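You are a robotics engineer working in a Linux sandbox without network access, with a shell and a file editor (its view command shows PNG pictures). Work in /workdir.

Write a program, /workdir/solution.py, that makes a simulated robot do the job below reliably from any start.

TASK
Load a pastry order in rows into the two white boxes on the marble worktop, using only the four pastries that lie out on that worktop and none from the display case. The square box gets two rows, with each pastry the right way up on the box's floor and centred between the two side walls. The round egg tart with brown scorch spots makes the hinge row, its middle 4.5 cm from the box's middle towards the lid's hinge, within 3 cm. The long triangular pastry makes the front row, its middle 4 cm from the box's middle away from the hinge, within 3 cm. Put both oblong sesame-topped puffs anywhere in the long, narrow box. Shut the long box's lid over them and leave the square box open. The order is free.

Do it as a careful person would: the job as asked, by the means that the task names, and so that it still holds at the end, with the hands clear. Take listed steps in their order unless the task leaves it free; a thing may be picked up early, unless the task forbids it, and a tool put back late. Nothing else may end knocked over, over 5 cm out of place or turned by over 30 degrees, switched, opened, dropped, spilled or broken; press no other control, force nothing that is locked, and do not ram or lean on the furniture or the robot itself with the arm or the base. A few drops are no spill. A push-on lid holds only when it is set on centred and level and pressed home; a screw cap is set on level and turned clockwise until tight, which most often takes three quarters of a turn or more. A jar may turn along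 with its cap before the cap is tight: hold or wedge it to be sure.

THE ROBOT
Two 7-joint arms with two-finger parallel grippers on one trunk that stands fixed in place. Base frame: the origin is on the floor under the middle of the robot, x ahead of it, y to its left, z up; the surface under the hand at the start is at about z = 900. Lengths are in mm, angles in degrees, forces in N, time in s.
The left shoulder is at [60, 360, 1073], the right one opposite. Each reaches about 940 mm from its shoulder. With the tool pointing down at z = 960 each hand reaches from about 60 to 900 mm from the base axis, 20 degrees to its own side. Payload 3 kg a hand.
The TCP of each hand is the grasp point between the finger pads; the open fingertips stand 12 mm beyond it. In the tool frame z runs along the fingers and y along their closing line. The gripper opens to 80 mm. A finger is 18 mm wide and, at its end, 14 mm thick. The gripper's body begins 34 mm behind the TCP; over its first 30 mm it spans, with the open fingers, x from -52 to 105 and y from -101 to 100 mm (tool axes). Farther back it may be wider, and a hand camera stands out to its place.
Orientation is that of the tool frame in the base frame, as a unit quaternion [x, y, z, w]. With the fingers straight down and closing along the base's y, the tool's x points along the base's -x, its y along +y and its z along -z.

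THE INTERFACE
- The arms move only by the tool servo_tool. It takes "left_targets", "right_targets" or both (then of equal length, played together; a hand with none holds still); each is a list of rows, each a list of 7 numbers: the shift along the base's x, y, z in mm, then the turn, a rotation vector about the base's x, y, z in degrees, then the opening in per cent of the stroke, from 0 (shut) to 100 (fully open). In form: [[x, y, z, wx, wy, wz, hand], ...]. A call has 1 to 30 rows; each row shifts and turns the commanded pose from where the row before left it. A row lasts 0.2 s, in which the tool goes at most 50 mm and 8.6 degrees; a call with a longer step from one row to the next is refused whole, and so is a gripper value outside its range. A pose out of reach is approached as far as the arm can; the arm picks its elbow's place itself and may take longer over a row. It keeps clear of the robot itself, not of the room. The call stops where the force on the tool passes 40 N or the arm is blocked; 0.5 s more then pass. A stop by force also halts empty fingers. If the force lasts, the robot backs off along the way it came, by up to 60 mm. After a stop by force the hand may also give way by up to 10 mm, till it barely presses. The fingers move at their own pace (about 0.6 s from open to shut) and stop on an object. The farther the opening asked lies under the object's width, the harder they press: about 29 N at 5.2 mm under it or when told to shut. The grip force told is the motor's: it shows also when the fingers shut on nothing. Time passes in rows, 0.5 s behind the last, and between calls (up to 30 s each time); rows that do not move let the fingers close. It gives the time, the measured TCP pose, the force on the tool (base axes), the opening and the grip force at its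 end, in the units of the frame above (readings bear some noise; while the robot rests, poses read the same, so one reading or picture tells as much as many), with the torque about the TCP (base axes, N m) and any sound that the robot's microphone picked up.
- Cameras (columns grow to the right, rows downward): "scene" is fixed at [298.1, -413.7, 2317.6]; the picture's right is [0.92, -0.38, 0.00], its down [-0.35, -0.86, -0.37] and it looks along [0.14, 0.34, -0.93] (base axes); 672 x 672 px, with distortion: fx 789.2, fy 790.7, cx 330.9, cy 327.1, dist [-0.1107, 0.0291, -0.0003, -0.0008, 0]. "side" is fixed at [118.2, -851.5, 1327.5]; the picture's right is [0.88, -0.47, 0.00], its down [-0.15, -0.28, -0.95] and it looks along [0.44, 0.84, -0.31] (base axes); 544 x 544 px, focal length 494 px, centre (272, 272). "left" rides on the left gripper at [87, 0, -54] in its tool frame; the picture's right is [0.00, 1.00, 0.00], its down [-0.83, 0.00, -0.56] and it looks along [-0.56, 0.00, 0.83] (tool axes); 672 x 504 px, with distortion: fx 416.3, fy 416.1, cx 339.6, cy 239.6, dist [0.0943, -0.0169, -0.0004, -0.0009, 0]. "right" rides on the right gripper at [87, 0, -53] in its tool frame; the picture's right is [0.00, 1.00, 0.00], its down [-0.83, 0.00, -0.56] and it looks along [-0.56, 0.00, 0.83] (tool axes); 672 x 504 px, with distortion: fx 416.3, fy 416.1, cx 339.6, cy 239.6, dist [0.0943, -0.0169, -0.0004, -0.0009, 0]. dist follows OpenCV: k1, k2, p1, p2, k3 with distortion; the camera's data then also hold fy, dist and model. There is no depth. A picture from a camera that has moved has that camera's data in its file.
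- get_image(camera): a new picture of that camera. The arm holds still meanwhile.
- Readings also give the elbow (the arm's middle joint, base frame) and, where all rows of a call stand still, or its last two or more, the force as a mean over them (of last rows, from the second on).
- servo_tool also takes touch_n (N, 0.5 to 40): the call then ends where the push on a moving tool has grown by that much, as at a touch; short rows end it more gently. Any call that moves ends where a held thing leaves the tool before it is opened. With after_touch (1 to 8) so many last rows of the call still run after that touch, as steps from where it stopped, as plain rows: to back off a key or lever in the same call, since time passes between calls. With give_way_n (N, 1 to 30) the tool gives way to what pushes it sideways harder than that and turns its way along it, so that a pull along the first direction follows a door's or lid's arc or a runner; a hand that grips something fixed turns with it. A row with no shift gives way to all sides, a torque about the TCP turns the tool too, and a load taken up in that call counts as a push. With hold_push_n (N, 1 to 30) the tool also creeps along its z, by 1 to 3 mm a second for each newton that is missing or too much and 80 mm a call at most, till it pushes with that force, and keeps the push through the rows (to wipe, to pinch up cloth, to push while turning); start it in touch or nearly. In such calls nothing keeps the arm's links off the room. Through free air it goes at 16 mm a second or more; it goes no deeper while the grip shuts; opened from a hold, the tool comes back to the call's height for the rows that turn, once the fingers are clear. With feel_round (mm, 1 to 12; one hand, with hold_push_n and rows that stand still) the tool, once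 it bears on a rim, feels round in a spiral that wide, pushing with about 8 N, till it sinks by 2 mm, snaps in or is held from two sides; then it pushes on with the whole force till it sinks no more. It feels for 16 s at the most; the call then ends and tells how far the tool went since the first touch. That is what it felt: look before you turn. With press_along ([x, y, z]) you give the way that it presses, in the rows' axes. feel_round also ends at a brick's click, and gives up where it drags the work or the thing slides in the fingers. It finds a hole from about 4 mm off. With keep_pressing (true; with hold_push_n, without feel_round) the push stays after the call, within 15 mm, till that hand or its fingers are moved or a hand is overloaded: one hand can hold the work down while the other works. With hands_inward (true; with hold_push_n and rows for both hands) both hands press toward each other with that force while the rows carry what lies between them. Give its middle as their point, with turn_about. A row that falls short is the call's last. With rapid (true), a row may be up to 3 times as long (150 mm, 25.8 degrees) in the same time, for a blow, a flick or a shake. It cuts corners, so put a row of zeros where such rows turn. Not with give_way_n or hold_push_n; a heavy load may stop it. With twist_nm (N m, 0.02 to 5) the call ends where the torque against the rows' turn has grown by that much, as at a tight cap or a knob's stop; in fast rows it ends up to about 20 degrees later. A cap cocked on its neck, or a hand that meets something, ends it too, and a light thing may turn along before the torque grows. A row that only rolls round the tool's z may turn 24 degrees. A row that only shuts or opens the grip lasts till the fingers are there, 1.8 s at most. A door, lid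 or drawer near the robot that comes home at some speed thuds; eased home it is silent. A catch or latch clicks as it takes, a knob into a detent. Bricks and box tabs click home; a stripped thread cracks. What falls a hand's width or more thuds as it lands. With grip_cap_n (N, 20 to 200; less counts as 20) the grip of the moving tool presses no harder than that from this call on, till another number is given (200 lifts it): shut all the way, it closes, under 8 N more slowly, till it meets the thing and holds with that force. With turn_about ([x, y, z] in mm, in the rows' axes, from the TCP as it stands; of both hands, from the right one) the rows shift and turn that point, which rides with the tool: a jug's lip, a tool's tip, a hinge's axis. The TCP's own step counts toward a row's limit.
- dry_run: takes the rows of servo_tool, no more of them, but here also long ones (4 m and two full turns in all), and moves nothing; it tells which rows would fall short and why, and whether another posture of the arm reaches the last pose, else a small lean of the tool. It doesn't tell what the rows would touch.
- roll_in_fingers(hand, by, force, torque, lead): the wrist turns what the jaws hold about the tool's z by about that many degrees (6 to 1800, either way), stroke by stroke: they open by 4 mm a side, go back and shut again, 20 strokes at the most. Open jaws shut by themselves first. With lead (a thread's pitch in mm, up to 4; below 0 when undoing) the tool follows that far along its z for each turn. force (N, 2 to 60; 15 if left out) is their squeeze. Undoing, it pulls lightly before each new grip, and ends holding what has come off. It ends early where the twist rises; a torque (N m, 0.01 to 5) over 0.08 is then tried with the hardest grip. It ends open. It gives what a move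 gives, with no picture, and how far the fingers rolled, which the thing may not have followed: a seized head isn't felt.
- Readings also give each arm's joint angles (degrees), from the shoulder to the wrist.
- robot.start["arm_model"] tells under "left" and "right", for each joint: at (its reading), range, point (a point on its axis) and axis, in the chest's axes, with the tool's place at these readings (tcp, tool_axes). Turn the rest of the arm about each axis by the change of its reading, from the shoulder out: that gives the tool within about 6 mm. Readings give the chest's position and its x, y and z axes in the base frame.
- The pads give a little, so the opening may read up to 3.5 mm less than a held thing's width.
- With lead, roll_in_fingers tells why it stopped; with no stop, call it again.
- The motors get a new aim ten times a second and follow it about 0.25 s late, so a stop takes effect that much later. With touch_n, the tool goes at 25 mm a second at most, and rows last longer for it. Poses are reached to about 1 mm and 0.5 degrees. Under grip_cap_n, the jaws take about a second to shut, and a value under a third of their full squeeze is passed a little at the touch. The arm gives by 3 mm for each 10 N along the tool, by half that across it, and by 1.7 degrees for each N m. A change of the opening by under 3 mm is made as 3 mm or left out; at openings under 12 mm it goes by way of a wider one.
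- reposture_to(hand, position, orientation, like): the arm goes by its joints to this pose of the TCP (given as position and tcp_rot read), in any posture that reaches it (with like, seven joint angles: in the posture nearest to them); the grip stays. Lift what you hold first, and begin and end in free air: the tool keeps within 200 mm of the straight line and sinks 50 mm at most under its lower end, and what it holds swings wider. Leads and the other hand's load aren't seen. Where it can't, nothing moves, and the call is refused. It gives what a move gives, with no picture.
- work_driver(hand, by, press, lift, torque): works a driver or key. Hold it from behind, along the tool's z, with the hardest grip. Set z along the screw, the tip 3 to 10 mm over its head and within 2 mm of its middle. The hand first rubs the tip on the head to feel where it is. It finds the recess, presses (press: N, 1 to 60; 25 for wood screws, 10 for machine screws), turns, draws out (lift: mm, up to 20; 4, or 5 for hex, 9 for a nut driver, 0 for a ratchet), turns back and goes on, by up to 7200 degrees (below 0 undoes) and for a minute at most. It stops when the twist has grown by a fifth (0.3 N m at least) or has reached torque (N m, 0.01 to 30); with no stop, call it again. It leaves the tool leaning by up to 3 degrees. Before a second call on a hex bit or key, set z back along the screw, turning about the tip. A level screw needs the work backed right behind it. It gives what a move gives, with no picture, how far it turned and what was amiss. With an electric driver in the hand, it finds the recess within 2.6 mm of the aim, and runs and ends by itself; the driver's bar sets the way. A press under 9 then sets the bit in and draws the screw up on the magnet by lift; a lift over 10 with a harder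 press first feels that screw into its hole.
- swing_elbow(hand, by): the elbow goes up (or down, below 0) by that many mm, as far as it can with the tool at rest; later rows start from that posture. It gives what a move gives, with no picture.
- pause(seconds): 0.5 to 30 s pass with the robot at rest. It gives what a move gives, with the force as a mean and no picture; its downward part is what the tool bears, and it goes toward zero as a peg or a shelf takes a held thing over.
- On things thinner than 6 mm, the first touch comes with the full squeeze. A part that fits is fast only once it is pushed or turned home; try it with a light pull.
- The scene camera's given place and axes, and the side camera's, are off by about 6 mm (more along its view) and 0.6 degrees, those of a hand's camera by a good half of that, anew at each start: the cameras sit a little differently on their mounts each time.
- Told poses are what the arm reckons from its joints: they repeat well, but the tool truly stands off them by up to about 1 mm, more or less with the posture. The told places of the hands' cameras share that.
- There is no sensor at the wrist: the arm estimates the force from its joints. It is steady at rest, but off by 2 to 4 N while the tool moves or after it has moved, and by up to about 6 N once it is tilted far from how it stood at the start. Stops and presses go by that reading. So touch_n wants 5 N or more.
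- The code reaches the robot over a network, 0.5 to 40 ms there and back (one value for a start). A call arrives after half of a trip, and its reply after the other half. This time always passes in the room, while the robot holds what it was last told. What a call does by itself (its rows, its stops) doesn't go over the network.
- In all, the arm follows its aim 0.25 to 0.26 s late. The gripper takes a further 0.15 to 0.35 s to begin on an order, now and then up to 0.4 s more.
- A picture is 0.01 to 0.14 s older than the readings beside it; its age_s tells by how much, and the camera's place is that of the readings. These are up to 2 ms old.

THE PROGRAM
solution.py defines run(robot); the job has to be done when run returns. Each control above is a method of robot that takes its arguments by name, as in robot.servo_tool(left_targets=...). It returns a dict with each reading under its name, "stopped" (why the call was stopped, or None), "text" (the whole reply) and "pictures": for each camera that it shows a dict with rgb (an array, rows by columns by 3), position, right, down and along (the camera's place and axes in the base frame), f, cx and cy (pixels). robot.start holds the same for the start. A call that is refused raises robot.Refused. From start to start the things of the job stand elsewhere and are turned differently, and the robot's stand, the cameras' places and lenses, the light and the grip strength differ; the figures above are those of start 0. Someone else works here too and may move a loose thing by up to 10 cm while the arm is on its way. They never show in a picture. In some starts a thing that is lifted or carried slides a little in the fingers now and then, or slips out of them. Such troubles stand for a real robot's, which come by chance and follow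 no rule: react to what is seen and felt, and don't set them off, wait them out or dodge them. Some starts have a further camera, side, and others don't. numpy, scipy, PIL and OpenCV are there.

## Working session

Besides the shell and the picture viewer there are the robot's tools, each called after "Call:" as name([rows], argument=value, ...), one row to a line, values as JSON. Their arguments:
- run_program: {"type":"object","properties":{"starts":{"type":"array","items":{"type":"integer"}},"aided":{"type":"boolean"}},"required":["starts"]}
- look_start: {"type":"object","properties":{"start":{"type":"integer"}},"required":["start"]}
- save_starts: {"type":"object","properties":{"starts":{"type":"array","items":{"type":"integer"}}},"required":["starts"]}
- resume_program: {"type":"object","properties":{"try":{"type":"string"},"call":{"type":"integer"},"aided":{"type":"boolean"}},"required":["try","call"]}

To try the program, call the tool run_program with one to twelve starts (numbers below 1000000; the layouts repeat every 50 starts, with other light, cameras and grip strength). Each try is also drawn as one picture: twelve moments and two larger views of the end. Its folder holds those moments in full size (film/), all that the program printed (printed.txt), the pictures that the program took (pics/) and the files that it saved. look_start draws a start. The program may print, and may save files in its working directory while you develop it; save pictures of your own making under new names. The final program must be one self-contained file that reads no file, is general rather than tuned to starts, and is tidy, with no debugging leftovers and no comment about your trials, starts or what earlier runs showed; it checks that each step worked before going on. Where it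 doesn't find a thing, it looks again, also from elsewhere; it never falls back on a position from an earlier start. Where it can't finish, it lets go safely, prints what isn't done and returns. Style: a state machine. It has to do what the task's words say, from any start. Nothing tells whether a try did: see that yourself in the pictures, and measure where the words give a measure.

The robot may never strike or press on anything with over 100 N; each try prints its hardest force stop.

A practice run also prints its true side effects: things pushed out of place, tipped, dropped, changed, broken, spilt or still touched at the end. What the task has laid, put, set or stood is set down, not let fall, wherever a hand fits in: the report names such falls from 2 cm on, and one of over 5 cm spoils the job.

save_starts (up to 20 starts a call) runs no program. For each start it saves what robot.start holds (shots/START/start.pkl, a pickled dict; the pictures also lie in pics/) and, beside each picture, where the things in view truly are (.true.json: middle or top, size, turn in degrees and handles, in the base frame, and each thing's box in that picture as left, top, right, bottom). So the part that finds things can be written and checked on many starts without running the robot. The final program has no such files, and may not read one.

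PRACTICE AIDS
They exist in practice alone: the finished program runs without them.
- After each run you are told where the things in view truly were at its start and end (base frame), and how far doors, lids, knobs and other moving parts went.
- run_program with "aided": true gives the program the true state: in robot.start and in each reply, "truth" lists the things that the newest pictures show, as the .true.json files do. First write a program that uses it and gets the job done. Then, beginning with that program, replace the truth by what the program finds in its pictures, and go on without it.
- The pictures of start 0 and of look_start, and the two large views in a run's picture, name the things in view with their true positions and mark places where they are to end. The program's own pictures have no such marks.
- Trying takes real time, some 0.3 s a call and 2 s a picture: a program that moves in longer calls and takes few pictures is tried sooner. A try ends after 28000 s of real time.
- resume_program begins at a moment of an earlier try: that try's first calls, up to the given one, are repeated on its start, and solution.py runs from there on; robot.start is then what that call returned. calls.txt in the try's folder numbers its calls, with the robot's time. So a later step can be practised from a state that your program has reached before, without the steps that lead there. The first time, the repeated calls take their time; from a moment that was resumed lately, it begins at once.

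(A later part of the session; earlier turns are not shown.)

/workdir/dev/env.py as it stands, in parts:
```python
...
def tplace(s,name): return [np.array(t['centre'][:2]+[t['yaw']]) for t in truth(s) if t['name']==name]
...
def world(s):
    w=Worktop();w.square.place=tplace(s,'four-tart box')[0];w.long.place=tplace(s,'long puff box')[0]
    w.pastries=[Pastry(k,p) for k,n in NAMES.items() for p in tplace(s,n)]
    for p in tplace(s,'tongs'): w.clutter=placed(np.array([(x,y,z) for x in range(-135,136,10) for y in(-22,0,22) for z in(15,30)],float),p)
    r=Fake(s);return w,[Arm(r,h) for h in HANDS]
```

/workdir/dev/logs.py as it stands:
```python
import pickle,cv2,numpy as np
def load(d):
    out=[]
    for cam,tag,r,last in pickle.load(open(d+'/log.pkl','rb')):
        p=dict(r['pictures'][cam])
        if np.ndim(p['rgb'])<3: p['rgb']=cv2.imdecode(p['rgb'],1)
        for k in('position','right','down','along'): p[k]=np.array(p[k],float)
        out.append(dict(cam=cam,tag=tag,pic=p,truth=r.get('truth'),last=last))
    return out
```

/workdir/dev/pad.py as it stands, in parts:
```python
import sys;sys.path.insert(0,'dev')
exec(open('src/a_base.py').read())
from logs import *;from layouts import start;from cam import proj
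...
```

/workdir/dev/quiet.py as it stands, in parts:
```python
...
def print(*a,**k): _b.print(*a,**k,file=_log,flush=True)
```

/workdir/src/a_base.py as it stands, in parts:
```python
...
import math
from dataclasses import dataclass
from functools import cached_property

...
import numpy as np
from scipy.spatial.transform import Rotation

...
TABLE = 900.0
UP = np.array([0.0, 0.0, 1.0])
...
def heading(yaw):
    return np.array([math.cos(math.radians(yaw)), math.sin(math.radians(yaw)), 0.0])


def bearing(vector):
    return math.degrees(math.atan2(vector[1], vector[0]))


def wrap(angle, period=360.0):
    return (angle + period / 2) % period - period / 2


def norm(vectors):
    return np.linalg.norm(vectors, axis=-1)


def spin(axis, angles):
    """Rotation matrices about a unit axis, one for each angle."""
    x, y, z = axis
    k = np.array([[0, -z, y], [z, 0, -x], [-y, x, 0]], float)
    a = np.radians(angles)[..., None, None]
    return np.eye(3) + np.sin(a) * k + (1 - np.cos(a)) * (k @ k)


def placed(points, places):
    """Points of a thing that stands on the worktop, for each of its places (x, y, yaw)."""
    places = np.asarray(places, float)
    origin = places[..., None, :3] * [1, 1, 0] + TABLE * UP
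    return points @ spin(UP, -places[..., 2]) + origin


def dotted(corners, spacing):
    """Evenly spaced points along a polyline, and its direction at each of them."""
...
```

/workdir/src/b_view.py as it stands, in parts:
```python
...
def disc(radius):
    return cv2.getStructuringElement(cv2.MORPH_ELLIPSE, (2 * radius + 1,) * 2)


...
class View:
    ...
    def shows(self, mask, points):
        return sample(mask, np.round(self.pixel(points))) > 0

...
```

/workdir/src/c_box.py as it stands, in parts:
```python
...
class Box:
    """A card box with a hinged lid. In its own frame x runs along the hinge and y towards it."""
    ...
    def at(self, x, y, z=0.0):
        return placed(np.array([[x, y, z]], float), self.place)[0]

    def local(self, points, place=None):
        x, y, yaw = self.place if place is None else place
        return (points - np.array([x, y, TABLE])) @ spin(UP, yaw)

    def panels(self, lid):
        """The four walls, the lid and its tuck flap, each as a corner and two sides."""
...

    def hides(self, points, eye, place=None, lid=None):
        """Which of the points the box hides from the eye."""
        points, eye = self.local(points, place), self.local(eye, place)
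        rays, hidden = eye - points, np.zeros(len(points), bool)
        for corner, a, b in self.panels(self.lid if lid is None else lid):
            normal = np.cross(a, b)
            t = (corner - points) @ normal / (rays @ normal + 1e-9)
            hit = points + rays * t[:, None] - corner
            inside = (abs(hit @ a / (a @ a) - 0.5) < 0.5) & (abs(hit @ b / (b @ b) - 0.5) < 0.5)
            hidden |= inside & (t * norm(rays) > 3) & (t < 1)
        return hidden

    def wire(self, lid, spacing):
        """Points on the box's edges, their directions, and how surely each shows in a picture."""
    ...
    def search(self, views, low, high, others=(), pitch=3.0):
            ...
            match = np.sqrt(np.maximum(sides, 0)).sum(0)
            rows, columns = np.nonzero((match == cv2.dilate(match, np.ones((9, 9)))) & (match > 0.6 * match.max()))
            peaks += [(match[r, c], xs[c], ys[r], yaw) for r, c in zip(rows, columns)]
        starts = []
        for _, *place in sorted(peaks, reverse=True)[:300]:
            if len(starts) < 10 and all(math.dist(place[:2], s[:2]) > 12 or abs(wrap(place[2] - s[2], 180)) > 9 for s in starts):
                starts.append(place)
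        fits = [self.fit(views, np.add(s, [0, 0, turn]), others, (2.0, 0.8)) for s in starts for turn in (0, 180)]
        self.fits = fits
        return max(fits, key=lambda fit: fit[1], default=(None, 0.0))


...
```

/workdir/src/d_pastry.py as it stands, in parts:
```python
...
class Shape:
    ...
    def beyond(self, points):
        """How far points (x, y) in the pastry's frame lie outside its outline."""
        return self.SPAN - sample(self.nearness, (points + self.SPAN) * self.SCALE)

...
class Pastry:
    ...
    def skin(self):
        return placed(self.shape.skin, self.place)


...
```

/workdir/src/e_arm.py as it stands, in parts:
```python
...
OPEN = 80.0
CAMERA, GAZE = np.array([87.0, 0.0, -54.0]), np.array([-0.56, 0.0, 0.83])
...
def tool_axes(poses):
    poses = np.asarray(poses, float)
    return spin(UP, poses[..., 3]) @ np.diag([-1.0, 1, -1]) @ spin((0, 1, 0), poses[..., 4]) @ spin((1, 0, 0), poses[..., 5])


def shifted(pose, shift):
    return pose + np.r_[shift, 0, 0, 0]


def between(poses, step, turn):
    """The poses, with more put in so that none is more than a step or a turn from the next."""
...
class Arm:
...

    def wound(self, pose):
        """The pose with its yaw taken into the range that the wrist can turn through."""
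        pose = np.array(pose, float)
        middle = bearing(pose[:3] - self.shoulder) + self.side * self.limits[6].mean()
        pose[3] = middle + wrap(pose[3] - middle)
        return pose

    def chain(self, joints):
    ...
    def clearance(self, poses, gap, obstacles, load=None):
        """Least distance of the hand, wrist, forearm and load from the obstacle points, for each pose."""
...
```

View /tmp/m.png

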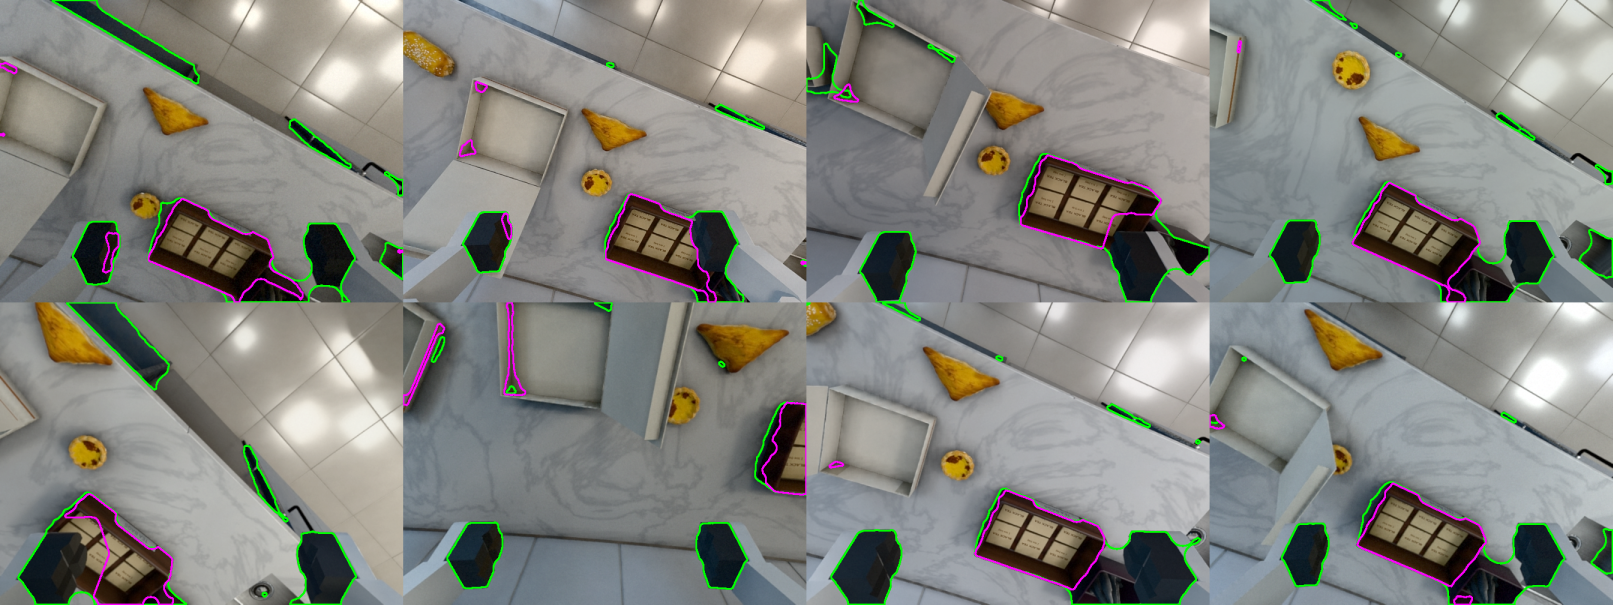

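```bash
cd /workdir && cp src/f_plan.py /tmp/f_plan_old.py && cat > src/f_plan.py <<'E'
# ---------------------------------------------------------------- the worktop

class Load:
    """A pastry in the hand, with its pose in the tool frame."""

    def __init__(self, shape, place, pose):
        axes = tool_axes(pose)
        self.shape = shape
        self.origin, self.axes = (np.r_[place[:2], TABLE] - pose[:3]) @ axes, axes.T @ spin(UP, place[2])

    def distance(self, points):
        points = (points - self.origin) @ self.axes
        half = self.shape.size[2] / 2
        return np.maximum(self.shape.beyond(points[:, :2]), abs(points[:, 2] - half) - half).min()


class Worktop:
    """What is known to be where, and the ways for a hand to move among it."""

    def __init__(self):
        self.square, self.long = Box("square box", 180, 180, 50, 115), Box("long box", 190, 100, 52, 98)
        self.boxes = (self.square, self.long)
        self.pastries = []
        self.clutter = np.zeros((0, 3))
        self.hull = np.zeros((0, 2), np.float32)

    def chart(self, views):
        """Note where there surely is worktop, what else stands on it, and a bound for the wall behind."""
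        frames = [placed(box.wire(box.lid, 10)[0], box.place) for box in self.boxes]
        things = np.vstack([p.skin for p in self.pastries] + frames)
        self.hull = cv2.convexHull(np.vstack([self.hull, things[things[:, 2] < TABLE + 30, :2]], dtype=np.float32))[:, 0]
        ahead = bearing(self.hull.min(0) + self.hull.max(0))
        wall = [((things @ heading(ahead)).max() + 110, y, z) for y in range(-800, 800, 30) for z in range(0, 400, 30)]
        found = [placed(np.array(wall), (0, 0, ahead))]
        grid = np.meshgrid(*[np.arange(low - 200, high + 200, 6) for low, high in zip(self.hull.min(0), self.hull.max(0))])
        for colour, z, least in (("dark", 30, 3), ("dark", 55, 3), ("dark", 80, 3), ("red", 12, 0), ("red", 26, 0)):
            points = np.dstack([*grid, np.full(grid[0].shape, TABLE + z)]).reshape(-1, 3)
            looks, hits = np.zeros((2, len(points)))
            for view in views:
                seen = view.shows(view.free, points) & ~self.hides(points, view.eye)
                looks += seen
                hits += seen & view.shows(cv2.dilate(getattr(view, colour), disc(2)), points)
            solid = np.uint8((hits >= 2) & (hits > 0.8 * looks)).reshape(grid[0].shape)
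            solid = cv2.morphologyEx(solid, cv2.MORPH_OPEN, disc(least))
            points = points[(solid - cv2.erode(solid, disc(1))).ravel() > 0]
            found.append(points[KDTree(things).query(points)[0] > 15])
        self.clutter = np.vstack(found)
        self.clutter = self.clutter[~np.any([box.covers(self.clutter, 5) for box in self.boxes], axis=0)]

    def hides(self, points, eye):
        return np.any([box.hides(points, eye) for box in self.boxes], axis=0)

    def supports(self, place, margin):
        return cv2.pointPolygonTest(self.hull, (float(place[0]), float(place[1])), True) > margin

    def obstacles(self, without=None):
        """Points of all that a hand must keep off, but for one pastry or for one box's lid."""
        parts = [self.clutter] + [p.skin for p in self.pastries if p is not without]
        return np.vstack(parts + [box.skin(box.panels(box.lid)[:4 if box is without else 6]) for box in self.boxes])

    def route(self, arm, goal, obstacles, load=None):
        """Poses that lead the hand to the goal in straight lines; a load stays low and over the worktop."""
        ends = np.array([arm.aim, goal])
        own = np.maximum(arm.clearance(ends, arm.gap, obstacles, load), -8)

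        def clear(poses):
            needed = (own - 2 + norm(poses[:, None, :3] - ends[:, :3]) / 12).min(1)
            return arm.clearance(poses, arm.gap, obstacles, load) >= np.minimum(needed, 16)

        asides = [0 * UP] + [far * heading(way + far) for way in range(0, 360, 60) for far in (90, 240)]
        nodes = [np.r_[(end[:3] + aside)[:2], z, other[3:]] for end, other, aside in itertools.product(ends, ends, asides)
                 for z in {max(end[2], TABLE + rise) for rise in (0, 110, 200, 280, 350)}]
        nodes = np.vstack([ends, np.array(nodes)[clear(np.array(nodes))]])
        costs = norm(nodes[:, None, :3] - nodes[:, :3]) + 1.5 * norm(nodes[:, None, 3:] - nodes[:, 3:]) + 60
        if load:
            risks = np.array([(node[2] - TABLE) / 200 + 3 * (not self.supports(node, 0)) for node in nodes])
            costs *= risks[:, None] + risks
        passed = set()
        for _ in range(1500):
            before = dijkstra(costs, indices=1, return_predecessors=True)[1]
            if before[0] < 0:
                break
            path = [0]
            while path[-1] != 1:
                path.append(before[path[-1]])
            for a, b in zip(path, path[1:]):
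                if (a, b) not in passed and not clear(between(nodes[[a, b]], 18, 8)[1:]).all():
                    costs[a, b] = costs[b, a] = np.inf
                    break
                passed.add((a, b))
            else:
                return nodes[path[1:]]
        raise Trouble(f"no free way for the {arm.hand} hand")

    def viewpoint(self, arms, points, distances, views):
        """The arm and pose that best show the points, from another side than the given views do."""
        middle, obstacles, options = points.mean(0), self.obstacles(), []
        for arm in arms:
            poses = np.array([(0, 0, 0, yaw, pitch, 0) for yaw in range(0, 360, 30) for pitch in (-15, 5, 25)], float)
            poses = np.array([arm.wound(shifted(pose, middle - tool_axes(pose) @ (CAMERA + GAZE * distance)))
                              for pose in poses for distance in distances])
            for pose in poses[arm.clearance(poses, OPEN, obstacles) > 25]:
                axes = tool_axes(pose)
                eye = pose[:3] + axes @ CAMERA
                fresh = min([norm(axes @ GAZE - view.frame[2]) for view in views] + [0.6])
                effort = norm(pose - arm.aim) / 4000 + norm(eye - middle) / 1000
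                options.append((fresh - self.hides(points, eye).mean() - effort, arm, pose))
        if not options:
            raise Trouble("no place to look from")
        return max(options, key=lambda option: option[0])[1:]


# ---------------------------------------------------------------- plans

@dataclass(frozen=True)
class Grip:
    """Where the fingers go in a pastry's frame, their openings, and the heights and leans that will do."""
    x: float
    y: float
    turn: float
    wide: float
    holding: float
    release: float
    heights: tuple
    pitches: tuple = (0, -5, -9, -13, -18, -25, -33, -42, 8, 16, 25, 33, 42)
    rolls: tuple = (0, -5, 5, -10, 10)
    lifts: bool = True
    pushes: bool = False

    @cached_property
    def holds(self):
        """(cost, (height, pitch, roll)), the surest hold first."""
        return sorted((abs(pitch) / 6 + abs(roll) / 2 + (z - self.heights[0]) / 3, (z, pitch, roll))
                      for z, pitch, roll in itertools.product(self.heights, self.pitches, self.rolls))

    def pose(self, place, turn, hold):
        z, pitch, roll = hold
        return np.r_[placed(np.array([[self.x, self.y, z]]), place)[0], place[2] + self.turn + turn, pitch, roll]


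def pushing(shape, way, gap=34):
    """The grip in which the sides of both fingers touch a pastry to push it that way."""
    faces = np.array([(9, side * (gap / 2 + y), 0) for side in (-1, 1) for y in (0, 12)]) @ spin(UP, -way)
    back = next(d for d in range(120, 0, -1) if shape.beyond((faces - d * heading(way))[:, :2]).min() < 0)
    return Grip(*(-back * heading(way))[:2], way, gap, gap, gap, (22, 25, 28, 31), rolls=(0,), lifts=False, pushes=True)


GRIPS = {SESAME: Grip(0, 0, 0, 46, 43, 52, (19, 22, 25)),
         TART: Grip(0, 0, 0, 80, 67.5, 77, (21, 24, 27, 30), rolls=(0,)),
         TRIANGLE: Grip(-2, 0, 0, 80, 67.5, 77, (19, 22))}
PUSHES = {SESAME: [pushing(SESAME, way) for way in (90, -90)] + [pushing(SESAME, way, 20) for way in (0, 180)],
          TART: [pushing(TART, way) for way in range(0, 360, 45)],
          TRIANGLE: [pushing(TRIANGLE, way) for way in (90, -90)]}
CORNER_GRIPS = [Grip(side * 56, -26, -side * 20, 50, 20, 44, (14, 17), lifts=False) for side in (-1, 1)]
RUN_UP = 6.0


def way_out(pose, boxed=False):
    """The poses by which a hand rises from a pastry; it looks from the last of them."""
    return np.array([pose, shifted(pose, 30 * UP), shifted(pose, 30 * UP + 40 * (UP if boxed else -tool_axes(pose)[:, 2]))])


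def tightness(room):
    return np.where(room < 0.5, np.inf, np.maximum(9 - room, 0) ** 2 / 8)


@dataclass
class Stand:
    """A hand's pose at a pastry that lies at a place."""
    cost: float
    arm: Arm
    hold: tuple
    pose: np.ndarray
    place: np.ndarray


@dataclass
class Move:
    """A pastry's move, into its box (boxed) or to another place."""
    pastry: Pastry
    grip: Grip
    pick: Stand
    put: Stand
    boxed: bool


class Planner:
    """Finds the next move for one pastry."""

    def __init__(self, top, arms, pastry):
        self.top, self.arms, self.pastry, self.shape = top, arms, pastry, pastry.shape
        self.grip, self.obstacles = GRIPS[pastry.shape], top.obstacles(pastry)

    def targets(self):
        """Places in its box at which the pastry may be set down, each with a cost."""
        if self.shape is SESAME:
            box, options = self.top.long, [(side * x, 0, 90, abs(x - 37) / 4) for side in (-1, 1) for x in (37, 40, 33)]
        elif self.shape is TART:
            box, options = self.top.square, [(x, y, 90, abs(x) / 2 + (45 - y) / 3) for x in (0, -8, 8) for y in (45, 40, 35)]
        else:
            box, options = self.top.square, [(0, -21, turn, 0) for turn in (0, 180)]
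        return [(np.r_[box.at(x, y)[:2], box.place[2] + turn], cost) for x, y, turn, cost in options]

    def stand(self, arm, grip, hold, places, gap, boxed=False):
        """The cheapest way to stand at any of the places with this hold, or None."""
        turns = range(0, 360, 15 if self.shape is TART and grip.lifts else 180)
        options = [(cost, arm.wound(grip.pose(place, turn, hold)), place) for place, cost in places for turn in turns]
        costs, poses, places = map(np.array, zip(*options))
        if norm(poses[:, :2] - arm.shoulder[:2]).min() > 880:
            return None
        room = arm.clearance(poses, gap, self.obstacles)
        costs = costs + np.array([arm.winding(pose) for pose in poses]) ** 4 + (30 - room) / 40
        best, limit = None, np.inf
        for i in np.argsort(costs + tightness(room)):
            if costs[i] + tightness(room[i]) >= limit:
                break
            cost = costs[i] + tightness(arm.clearance(between(way_out(poses[i], boxed), 14, 10), gap, self.obstacles).min())
            if cost < limit:
                best, limit = Stand(cost, arm, hold, poses[i], places[i]), cost
        return best

    def pick(self, arm, grip, hold):
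        place = self.pastry.place
        return self.stand(arm, grip, hold, [(place - grip.pushes * RUN_UP * heading(place[2] + grip.turn), 0)], grip.wide)

    def put(self, arm, hold):
        return self.stand(arm, self.grip, hold, self.targets(), self.grip.release, boxed=True)

    def cheapest(self, grip, stand, spread):
        """What stand(arm, hold) gives for the holds that cost at most a spread more than each arm's best."""
        found = []
        for arm in self.arms:
            limit = np.inf
            for cost, hold in grip.holds:
                if cost < limit and (option := stand(arm, hold)):
                    option.cost += cost
                    limit = min(limit, option.cost + spread)
                    found.append(option)
        return sorted(found, key=lambda option: option.cost)

    @cached_property
    def puts(self):
        return self.cheapest(self.grip, self.put, 4)

    def direct(self):
        """The move that brings the pastry into its box in one go, or None."""
        best, limit = None, np.inf
        for put in self.puts:
            if put.cost < limit and (pick := self.pick(put.arm, self.grip, put.hold)) and pick.cost + put.cost < limit:
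                best, limit = Move(self.pastry, self.grip, pick, put, True), pick.cost + put.cost
        return best

    def slide(self, grip, pick, place, margin):
        """The move that slides the pastry straight to a place, or None if something is in the way."""
        turn = pick.pose[3] - pick.place[2] - grip.turn
        start, end = (grip.pose(p, turn, pick.hold) for p in (self.pastry.place, place))
        room = pick.arm.clearance(between([start, *way_out(end)], 12, 6), grip.release, self.obstacles).min()
        gaps = [self.elbow_room(p) for p in np.linspace(self.pastry.place, place, 12)]
        if room > 0.5 and min(gaps) > min(gaps[0] - 1, margin):
            return Move(self.pastry, grip, pick, Stand(float(tightness(room)), pick.arm, pick.hold, end, place), False)
        return None

    def elbow_room(self, place):
        low = self.obstacles[self.obstacles[:, 2] < TABLE + 40]
        return self.shape.beyond(((low - np.r_[place[:2], 0]) @ spin(UP, place[2]))[:, :2]).min()

    def nudge(self, spot):
        """The move that pushes the pastry, which lies in its box, up to a spot; or None."""
        place = self.pastry.place
        way = spot - np.r_[place[:2], TABLE]
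        grip = max(PUSHES[self.shape], key=lambda g: heading(place[2] + g.turn) @ way)
        picks = self.cheapest(grip, lambda arm, hold: self.pick(arm, grip, hold), 1)
        goal = np.r_[spot[:2], place[2] + wrap(self.top.square.place[2] - place[2], 180) * (self.shape is TRIANGLE)]
        return next(filter(None, (self.slide(grip, pick, goal, -3) for pick in picks)), None)

    def staging(self):
        """A move to a place on the worktop from where the pastry can go into its box, or None."""
        start = self.pastry.place
        puts = [put for arm in self.arms for put in [p for p in self.puts if p.arm is arm][:4]]
        grips = [self.grip] + PUSHES[self.shape] + CORNER_GRIPS * (self.shape is TRIANGLE)
        picks = [(grip, pick) for grip in grips
                 for pick in self.cheapest(grip, lambda arm, hold, g=grip: self.pick(arm, g, hold), 1)[:3]]
        steps = [(far / 40 + abs(turn) / 20, far * heading(start[2] + way) + turn * UP)
                 for far in (25, 45, 70, 100, 130, 170, 220, 280) for way in range(0, 360, 15)
                 for turn in ((0,) if self.shape is TART else (0, -20, 20, -45, 45, 90))]
        best, limit = None, np.inf
        for cost, step in sorted(steps, key=lambda s: s[0]) if puts and picks else ():
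            place = start + step
            if cost + min(p.cost for p in puts) + min(p.cost for _, p in picks) >= limit:
                break
            if not self.top.supports(place, 20) or self.elbow_room(place) < 12:
                continue
            onward = [(put, self.stand(put.arm, self.grip, put.hold, [(place, 0)], self.grip.wide + 10)) for put in puts]
            cost += min((put.cost + 3 * pick.cost for put, pick in onward if pick), default=np.inf)
            for grip, pick in picks:
                if cost + pick.cost >= limit or grip.pushes and abs(wrap(bearing(step) - start[2] - grip.turn)) > 16:
                    continue
                if grip.lifts:
                    put = self.stand(pick.arm, grip, pick.hold, [(place, 0)], grip.release)
                    move = put and Move(self.pastry, grip, pick, put, False)
                else:
                    move = abs(step[2]) < (1 if grip.pushes else 50) and self.slide(grip, pick, place, 4)
                if move and (total := cost + pick.cost + move.put.cost + 2 * (not grip.lifts)) < limit:
                    best, limit = move, total
        return best


E
python - <<'E'
import re
def sub(f,a,b):
    s=open(f).read();assert a in s,(f,a);open(f,'w').write(s.replace(a,b,1))
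sub('src/a_base.py','from scipy.spatial.transform import Rotation','from scipy.sparse.csgraph import dijkstra\nfrom scipy.spatial import KDTree\nfrom scipy.spatial.transform import Rotation')
sub('src/a_base.py','from dataclasses import dataclass\n','from collections import Counter\nfrom dataclasses import dataclass\nfrom enum import Enum, auto\n')
sub('src/a_base.py','''1.0])


''','''1.0])


class Trouble(Exception):
    """A step did not work out."""


''')
sub('src/c_box.py','''    def hides(self''','''    def skin(self, panels):
        """Points all over the panels, closer together along their edges."""
        points = []
        for corner, a, b in panels:
            points += [dotted([corner, corner + b, corner + a + b, corner + a], 6)[0], corner + b, corner + a + b]
            points += list(dotted([corner, corner + a], 12)[0][:, None] + dotted([0 * b, b], 12)[0])
        return placed(np.vstack(points), self.place)

    def covers(self, points, margin):
        """Which of the points lie over the box's floor, widened by a margin."""
        return (abs(self.local(points)[..., :2]) < np.add([self.half_length, self.half_depth], margin)).all(-1)

    def hides(self''')
sub('src/c_box.py','        self.fits = fits\n','')
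sub('src/e_arm.py','''    def wound(self, pose):
        """The pose with its yaw taken into the range that the wrist can turn through."""
        pose = np.array(pose, float)
        middle = bearing(pose[:3] - self.shoulder) + self.side * self.limits[6].mean()
        pose[3] = middle + wrap(pose[3] - middle)
        return pose
''','''    def winding(self, pose):
        """By how many half turns the pose has the wrist wound from the middle of its range."""
        return (pose[3] - bearing(pose[:3] - self.shoulder) - self.side * self.limits[6].mean()) / 180

    def wound(self, pose):
        """The pose with its yaw taken into the range that the wrist can turn through."""
        return pose - np.array([0, 0, 0, 360, 0, 0]) * round(self.winding(pose) / 2)
''')
E
cat > dev/sub.py <<'E'
def sub(f,a,b):
    f='/workdir/'+f
    s=open(f).read();assert s.count(a)==1,(f,s.count(a),a);open(f,'w').write(s.replace(a,b,1))
E
python - <<'E'
s=open('/workdir/dev/env.py').read()
s=s.replace("    for p in tplace(s,'tongs'): w.clutter=placed(np.array([(x,y,z) for x in range(-135,136,10) for y in(-22,0,22) for z in(15,30)],float),p)","    w.chart([])\n    for p in tplace(s,'tongs'): w.clutter=np.vstack([w.clutter,placed(np.array([(x,y,z) for x in range(-135,136,10) for y in(-22,0,22) for z in(15,30)],float),p)])")
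open('/workdir/dev/env.py','w').write(s)
E
cat > dev/plans.py <<'E'
exec(open('dev/env.py').read())
def desc(w,t):
    ob=w.obstacles(t.pastry);r=[t.pick.arm.clearance(q.pose[None],g,ob)[0] for q,g in((t.pick,t.grip.wide),(t.put,t.grip.release))]
    k='' if t.boxed else ' LIFT' if t.grip.lifts else ' push' if t.grip.pushes else ' DRAG'
    if k: k+=str((t.put.place-t.pastry.place).round().astype(int).tolist())
    return f"{t.pastry.shape.name[:3]}{k} {t.pick.arm.hand[0]} {t.pick.hold} c{t.pick.cost+t.put.cost:.0f} ({r[0]:.0f},{r[1]:.0f})".replace(', ',',')
for s in map(int,sys.argv[1:]):
    w,arms=world(s);o=[];t0=time.time()
    for p in sorted(w.pastries,key=lambda p:[SESAME,TRIANGLE,TART].index(p.shape)):
        if p.shape is TRIANGLE: w.long.lid=0
        for _ in range(2):
            P=Planner(w,arms,p);t=P.direct() or P.staging()
            if t is None: o.append(p.shape.name[:3]+f' NONE puts={len(P.puts)}');p.place=P.targets()[0][0];break
            o.append(desc(w,t));p.place=t.put.place
            if t.boxed: break
        if p.shape is TRIANGLE:
            t=Planner(w,arms,p).nudge(w.square.at(0,-43));o.append('nudge '+(str(t.pick.hold) if t else 'NONE'));p.place=np.r_[w.square.at(0,-43)[:2],p.place[2]]
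    print(s,' | '.join(o),round(time.time()-t0),flush=True)
E
export OMP_NUM_THREADS=1 OPENBLAS_NUM_THREADS=1; (timeout 550 python dev/plans.py 0 4 8 9 10 > /tmp/o1 2>&1 & timeout 550 python dev/plans.py 15 19 34 35 36 > /tmp/o2 2>&1; wait); cat /tmp/o1 /tmp/o2
```

```text
0 ses r (22,-13,5) c10 (8,5) | ses r (25,-13,-5) c19 (1,4) | tri l (22,0,0) c5 (13,4) | nudge (25, 0, 0) | egg l (24,-5,0) c4 (14,7) 19
4 ses l (22,-13,5) c10 (8,5) | ses l (19,-9,5) c16 (5,2) | tri DRAG[5,100,20] l (17,-18,0) c7 (6,6) | tri l (22,-5,-5) c7 (8,6) | nudge (31, -13, 0) | egg l (30,-13,0) c6 (19,9) 30
8 ses r (22,-13,-5) c10 (8,5) | ses r (25,-13,0) c11 (14,2) | tri DRAG[-16,42,45] l (17,0,0) c2 (8,8) | tri l (22,-5,0) c6 (11,4) | nudge (25, -5, 0) | egg l (30,-13,0) c6 (19,9) 25
9 ses r (22,-13,-5) c10 (8,5) | ses r (22,-9,5) c17 (5,3) | tri DRAG[-11,44,45] l (17,-5,0) c3 (7,7) | tri l (22,0,0) c5 (13,4) | nudge (25, -5, 0) | egg l (30,-18,0) c8 (16,7) 29
10 ses l (22,-13,-5) c10 (8,5) | ses r (25,-13,0) c11 (14,2) | tri NONE puts=49 | nudge (25, 0, 0) | egg l (30,25,0) c13 (17,3) 27
15 ses l (22,-13,-5) c10 (8,5) | ses l (25,-25,-5) c17 (10,2) | tri l (22,0,0) c6 (6,4) | nudge (25, 0, 0) | egg NONE puts=34 26
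19 ses l (22,-13,-5) c10 (8,4) | ses push[-85,53,0] l (28,0,0) c3 (10,10) | ses l (25,-13,0) c11 (9,2) | tri l (22,0,0) c5 (13,4) | nudge (25, 0, 0) | egg l (30,-18,0) c7 (19,7) 31
34 ses r (22,-13,5) c10 (8,5) | ses r (25,-13,0) c11 (14,2) | tri NONE puts=0 | nudge (28, 16, 0) | egg l (30,-18,0) c7 (19,7) 24
35 ses r (22,-13,5) c11 (8,5) | ses r (25,-13,0) c11 (14,2) | tri LIFT[0,-170,90] l (19,0,0) c1 (10,10) | tri r (22,16,-5) c10 (6,6) | nudge (28, 16, 0) | egg l (30,-18,0) c7 (19,7) 28
36 ses l (22,-13,5) c10 (8,5) | ses LIFT[-40,57,0] r (19,0,0) c1 (10,10) | ses l (25,-18,-5) c12 (11,3) | tri DRAG[-4,70,0] l (17,0,0) c2 (8,8) | tri l (22,-5,0) c5 (12,4) | nudge (22, 0, 0) | egg l (30,-18,0) c7 (19,7) 53
```

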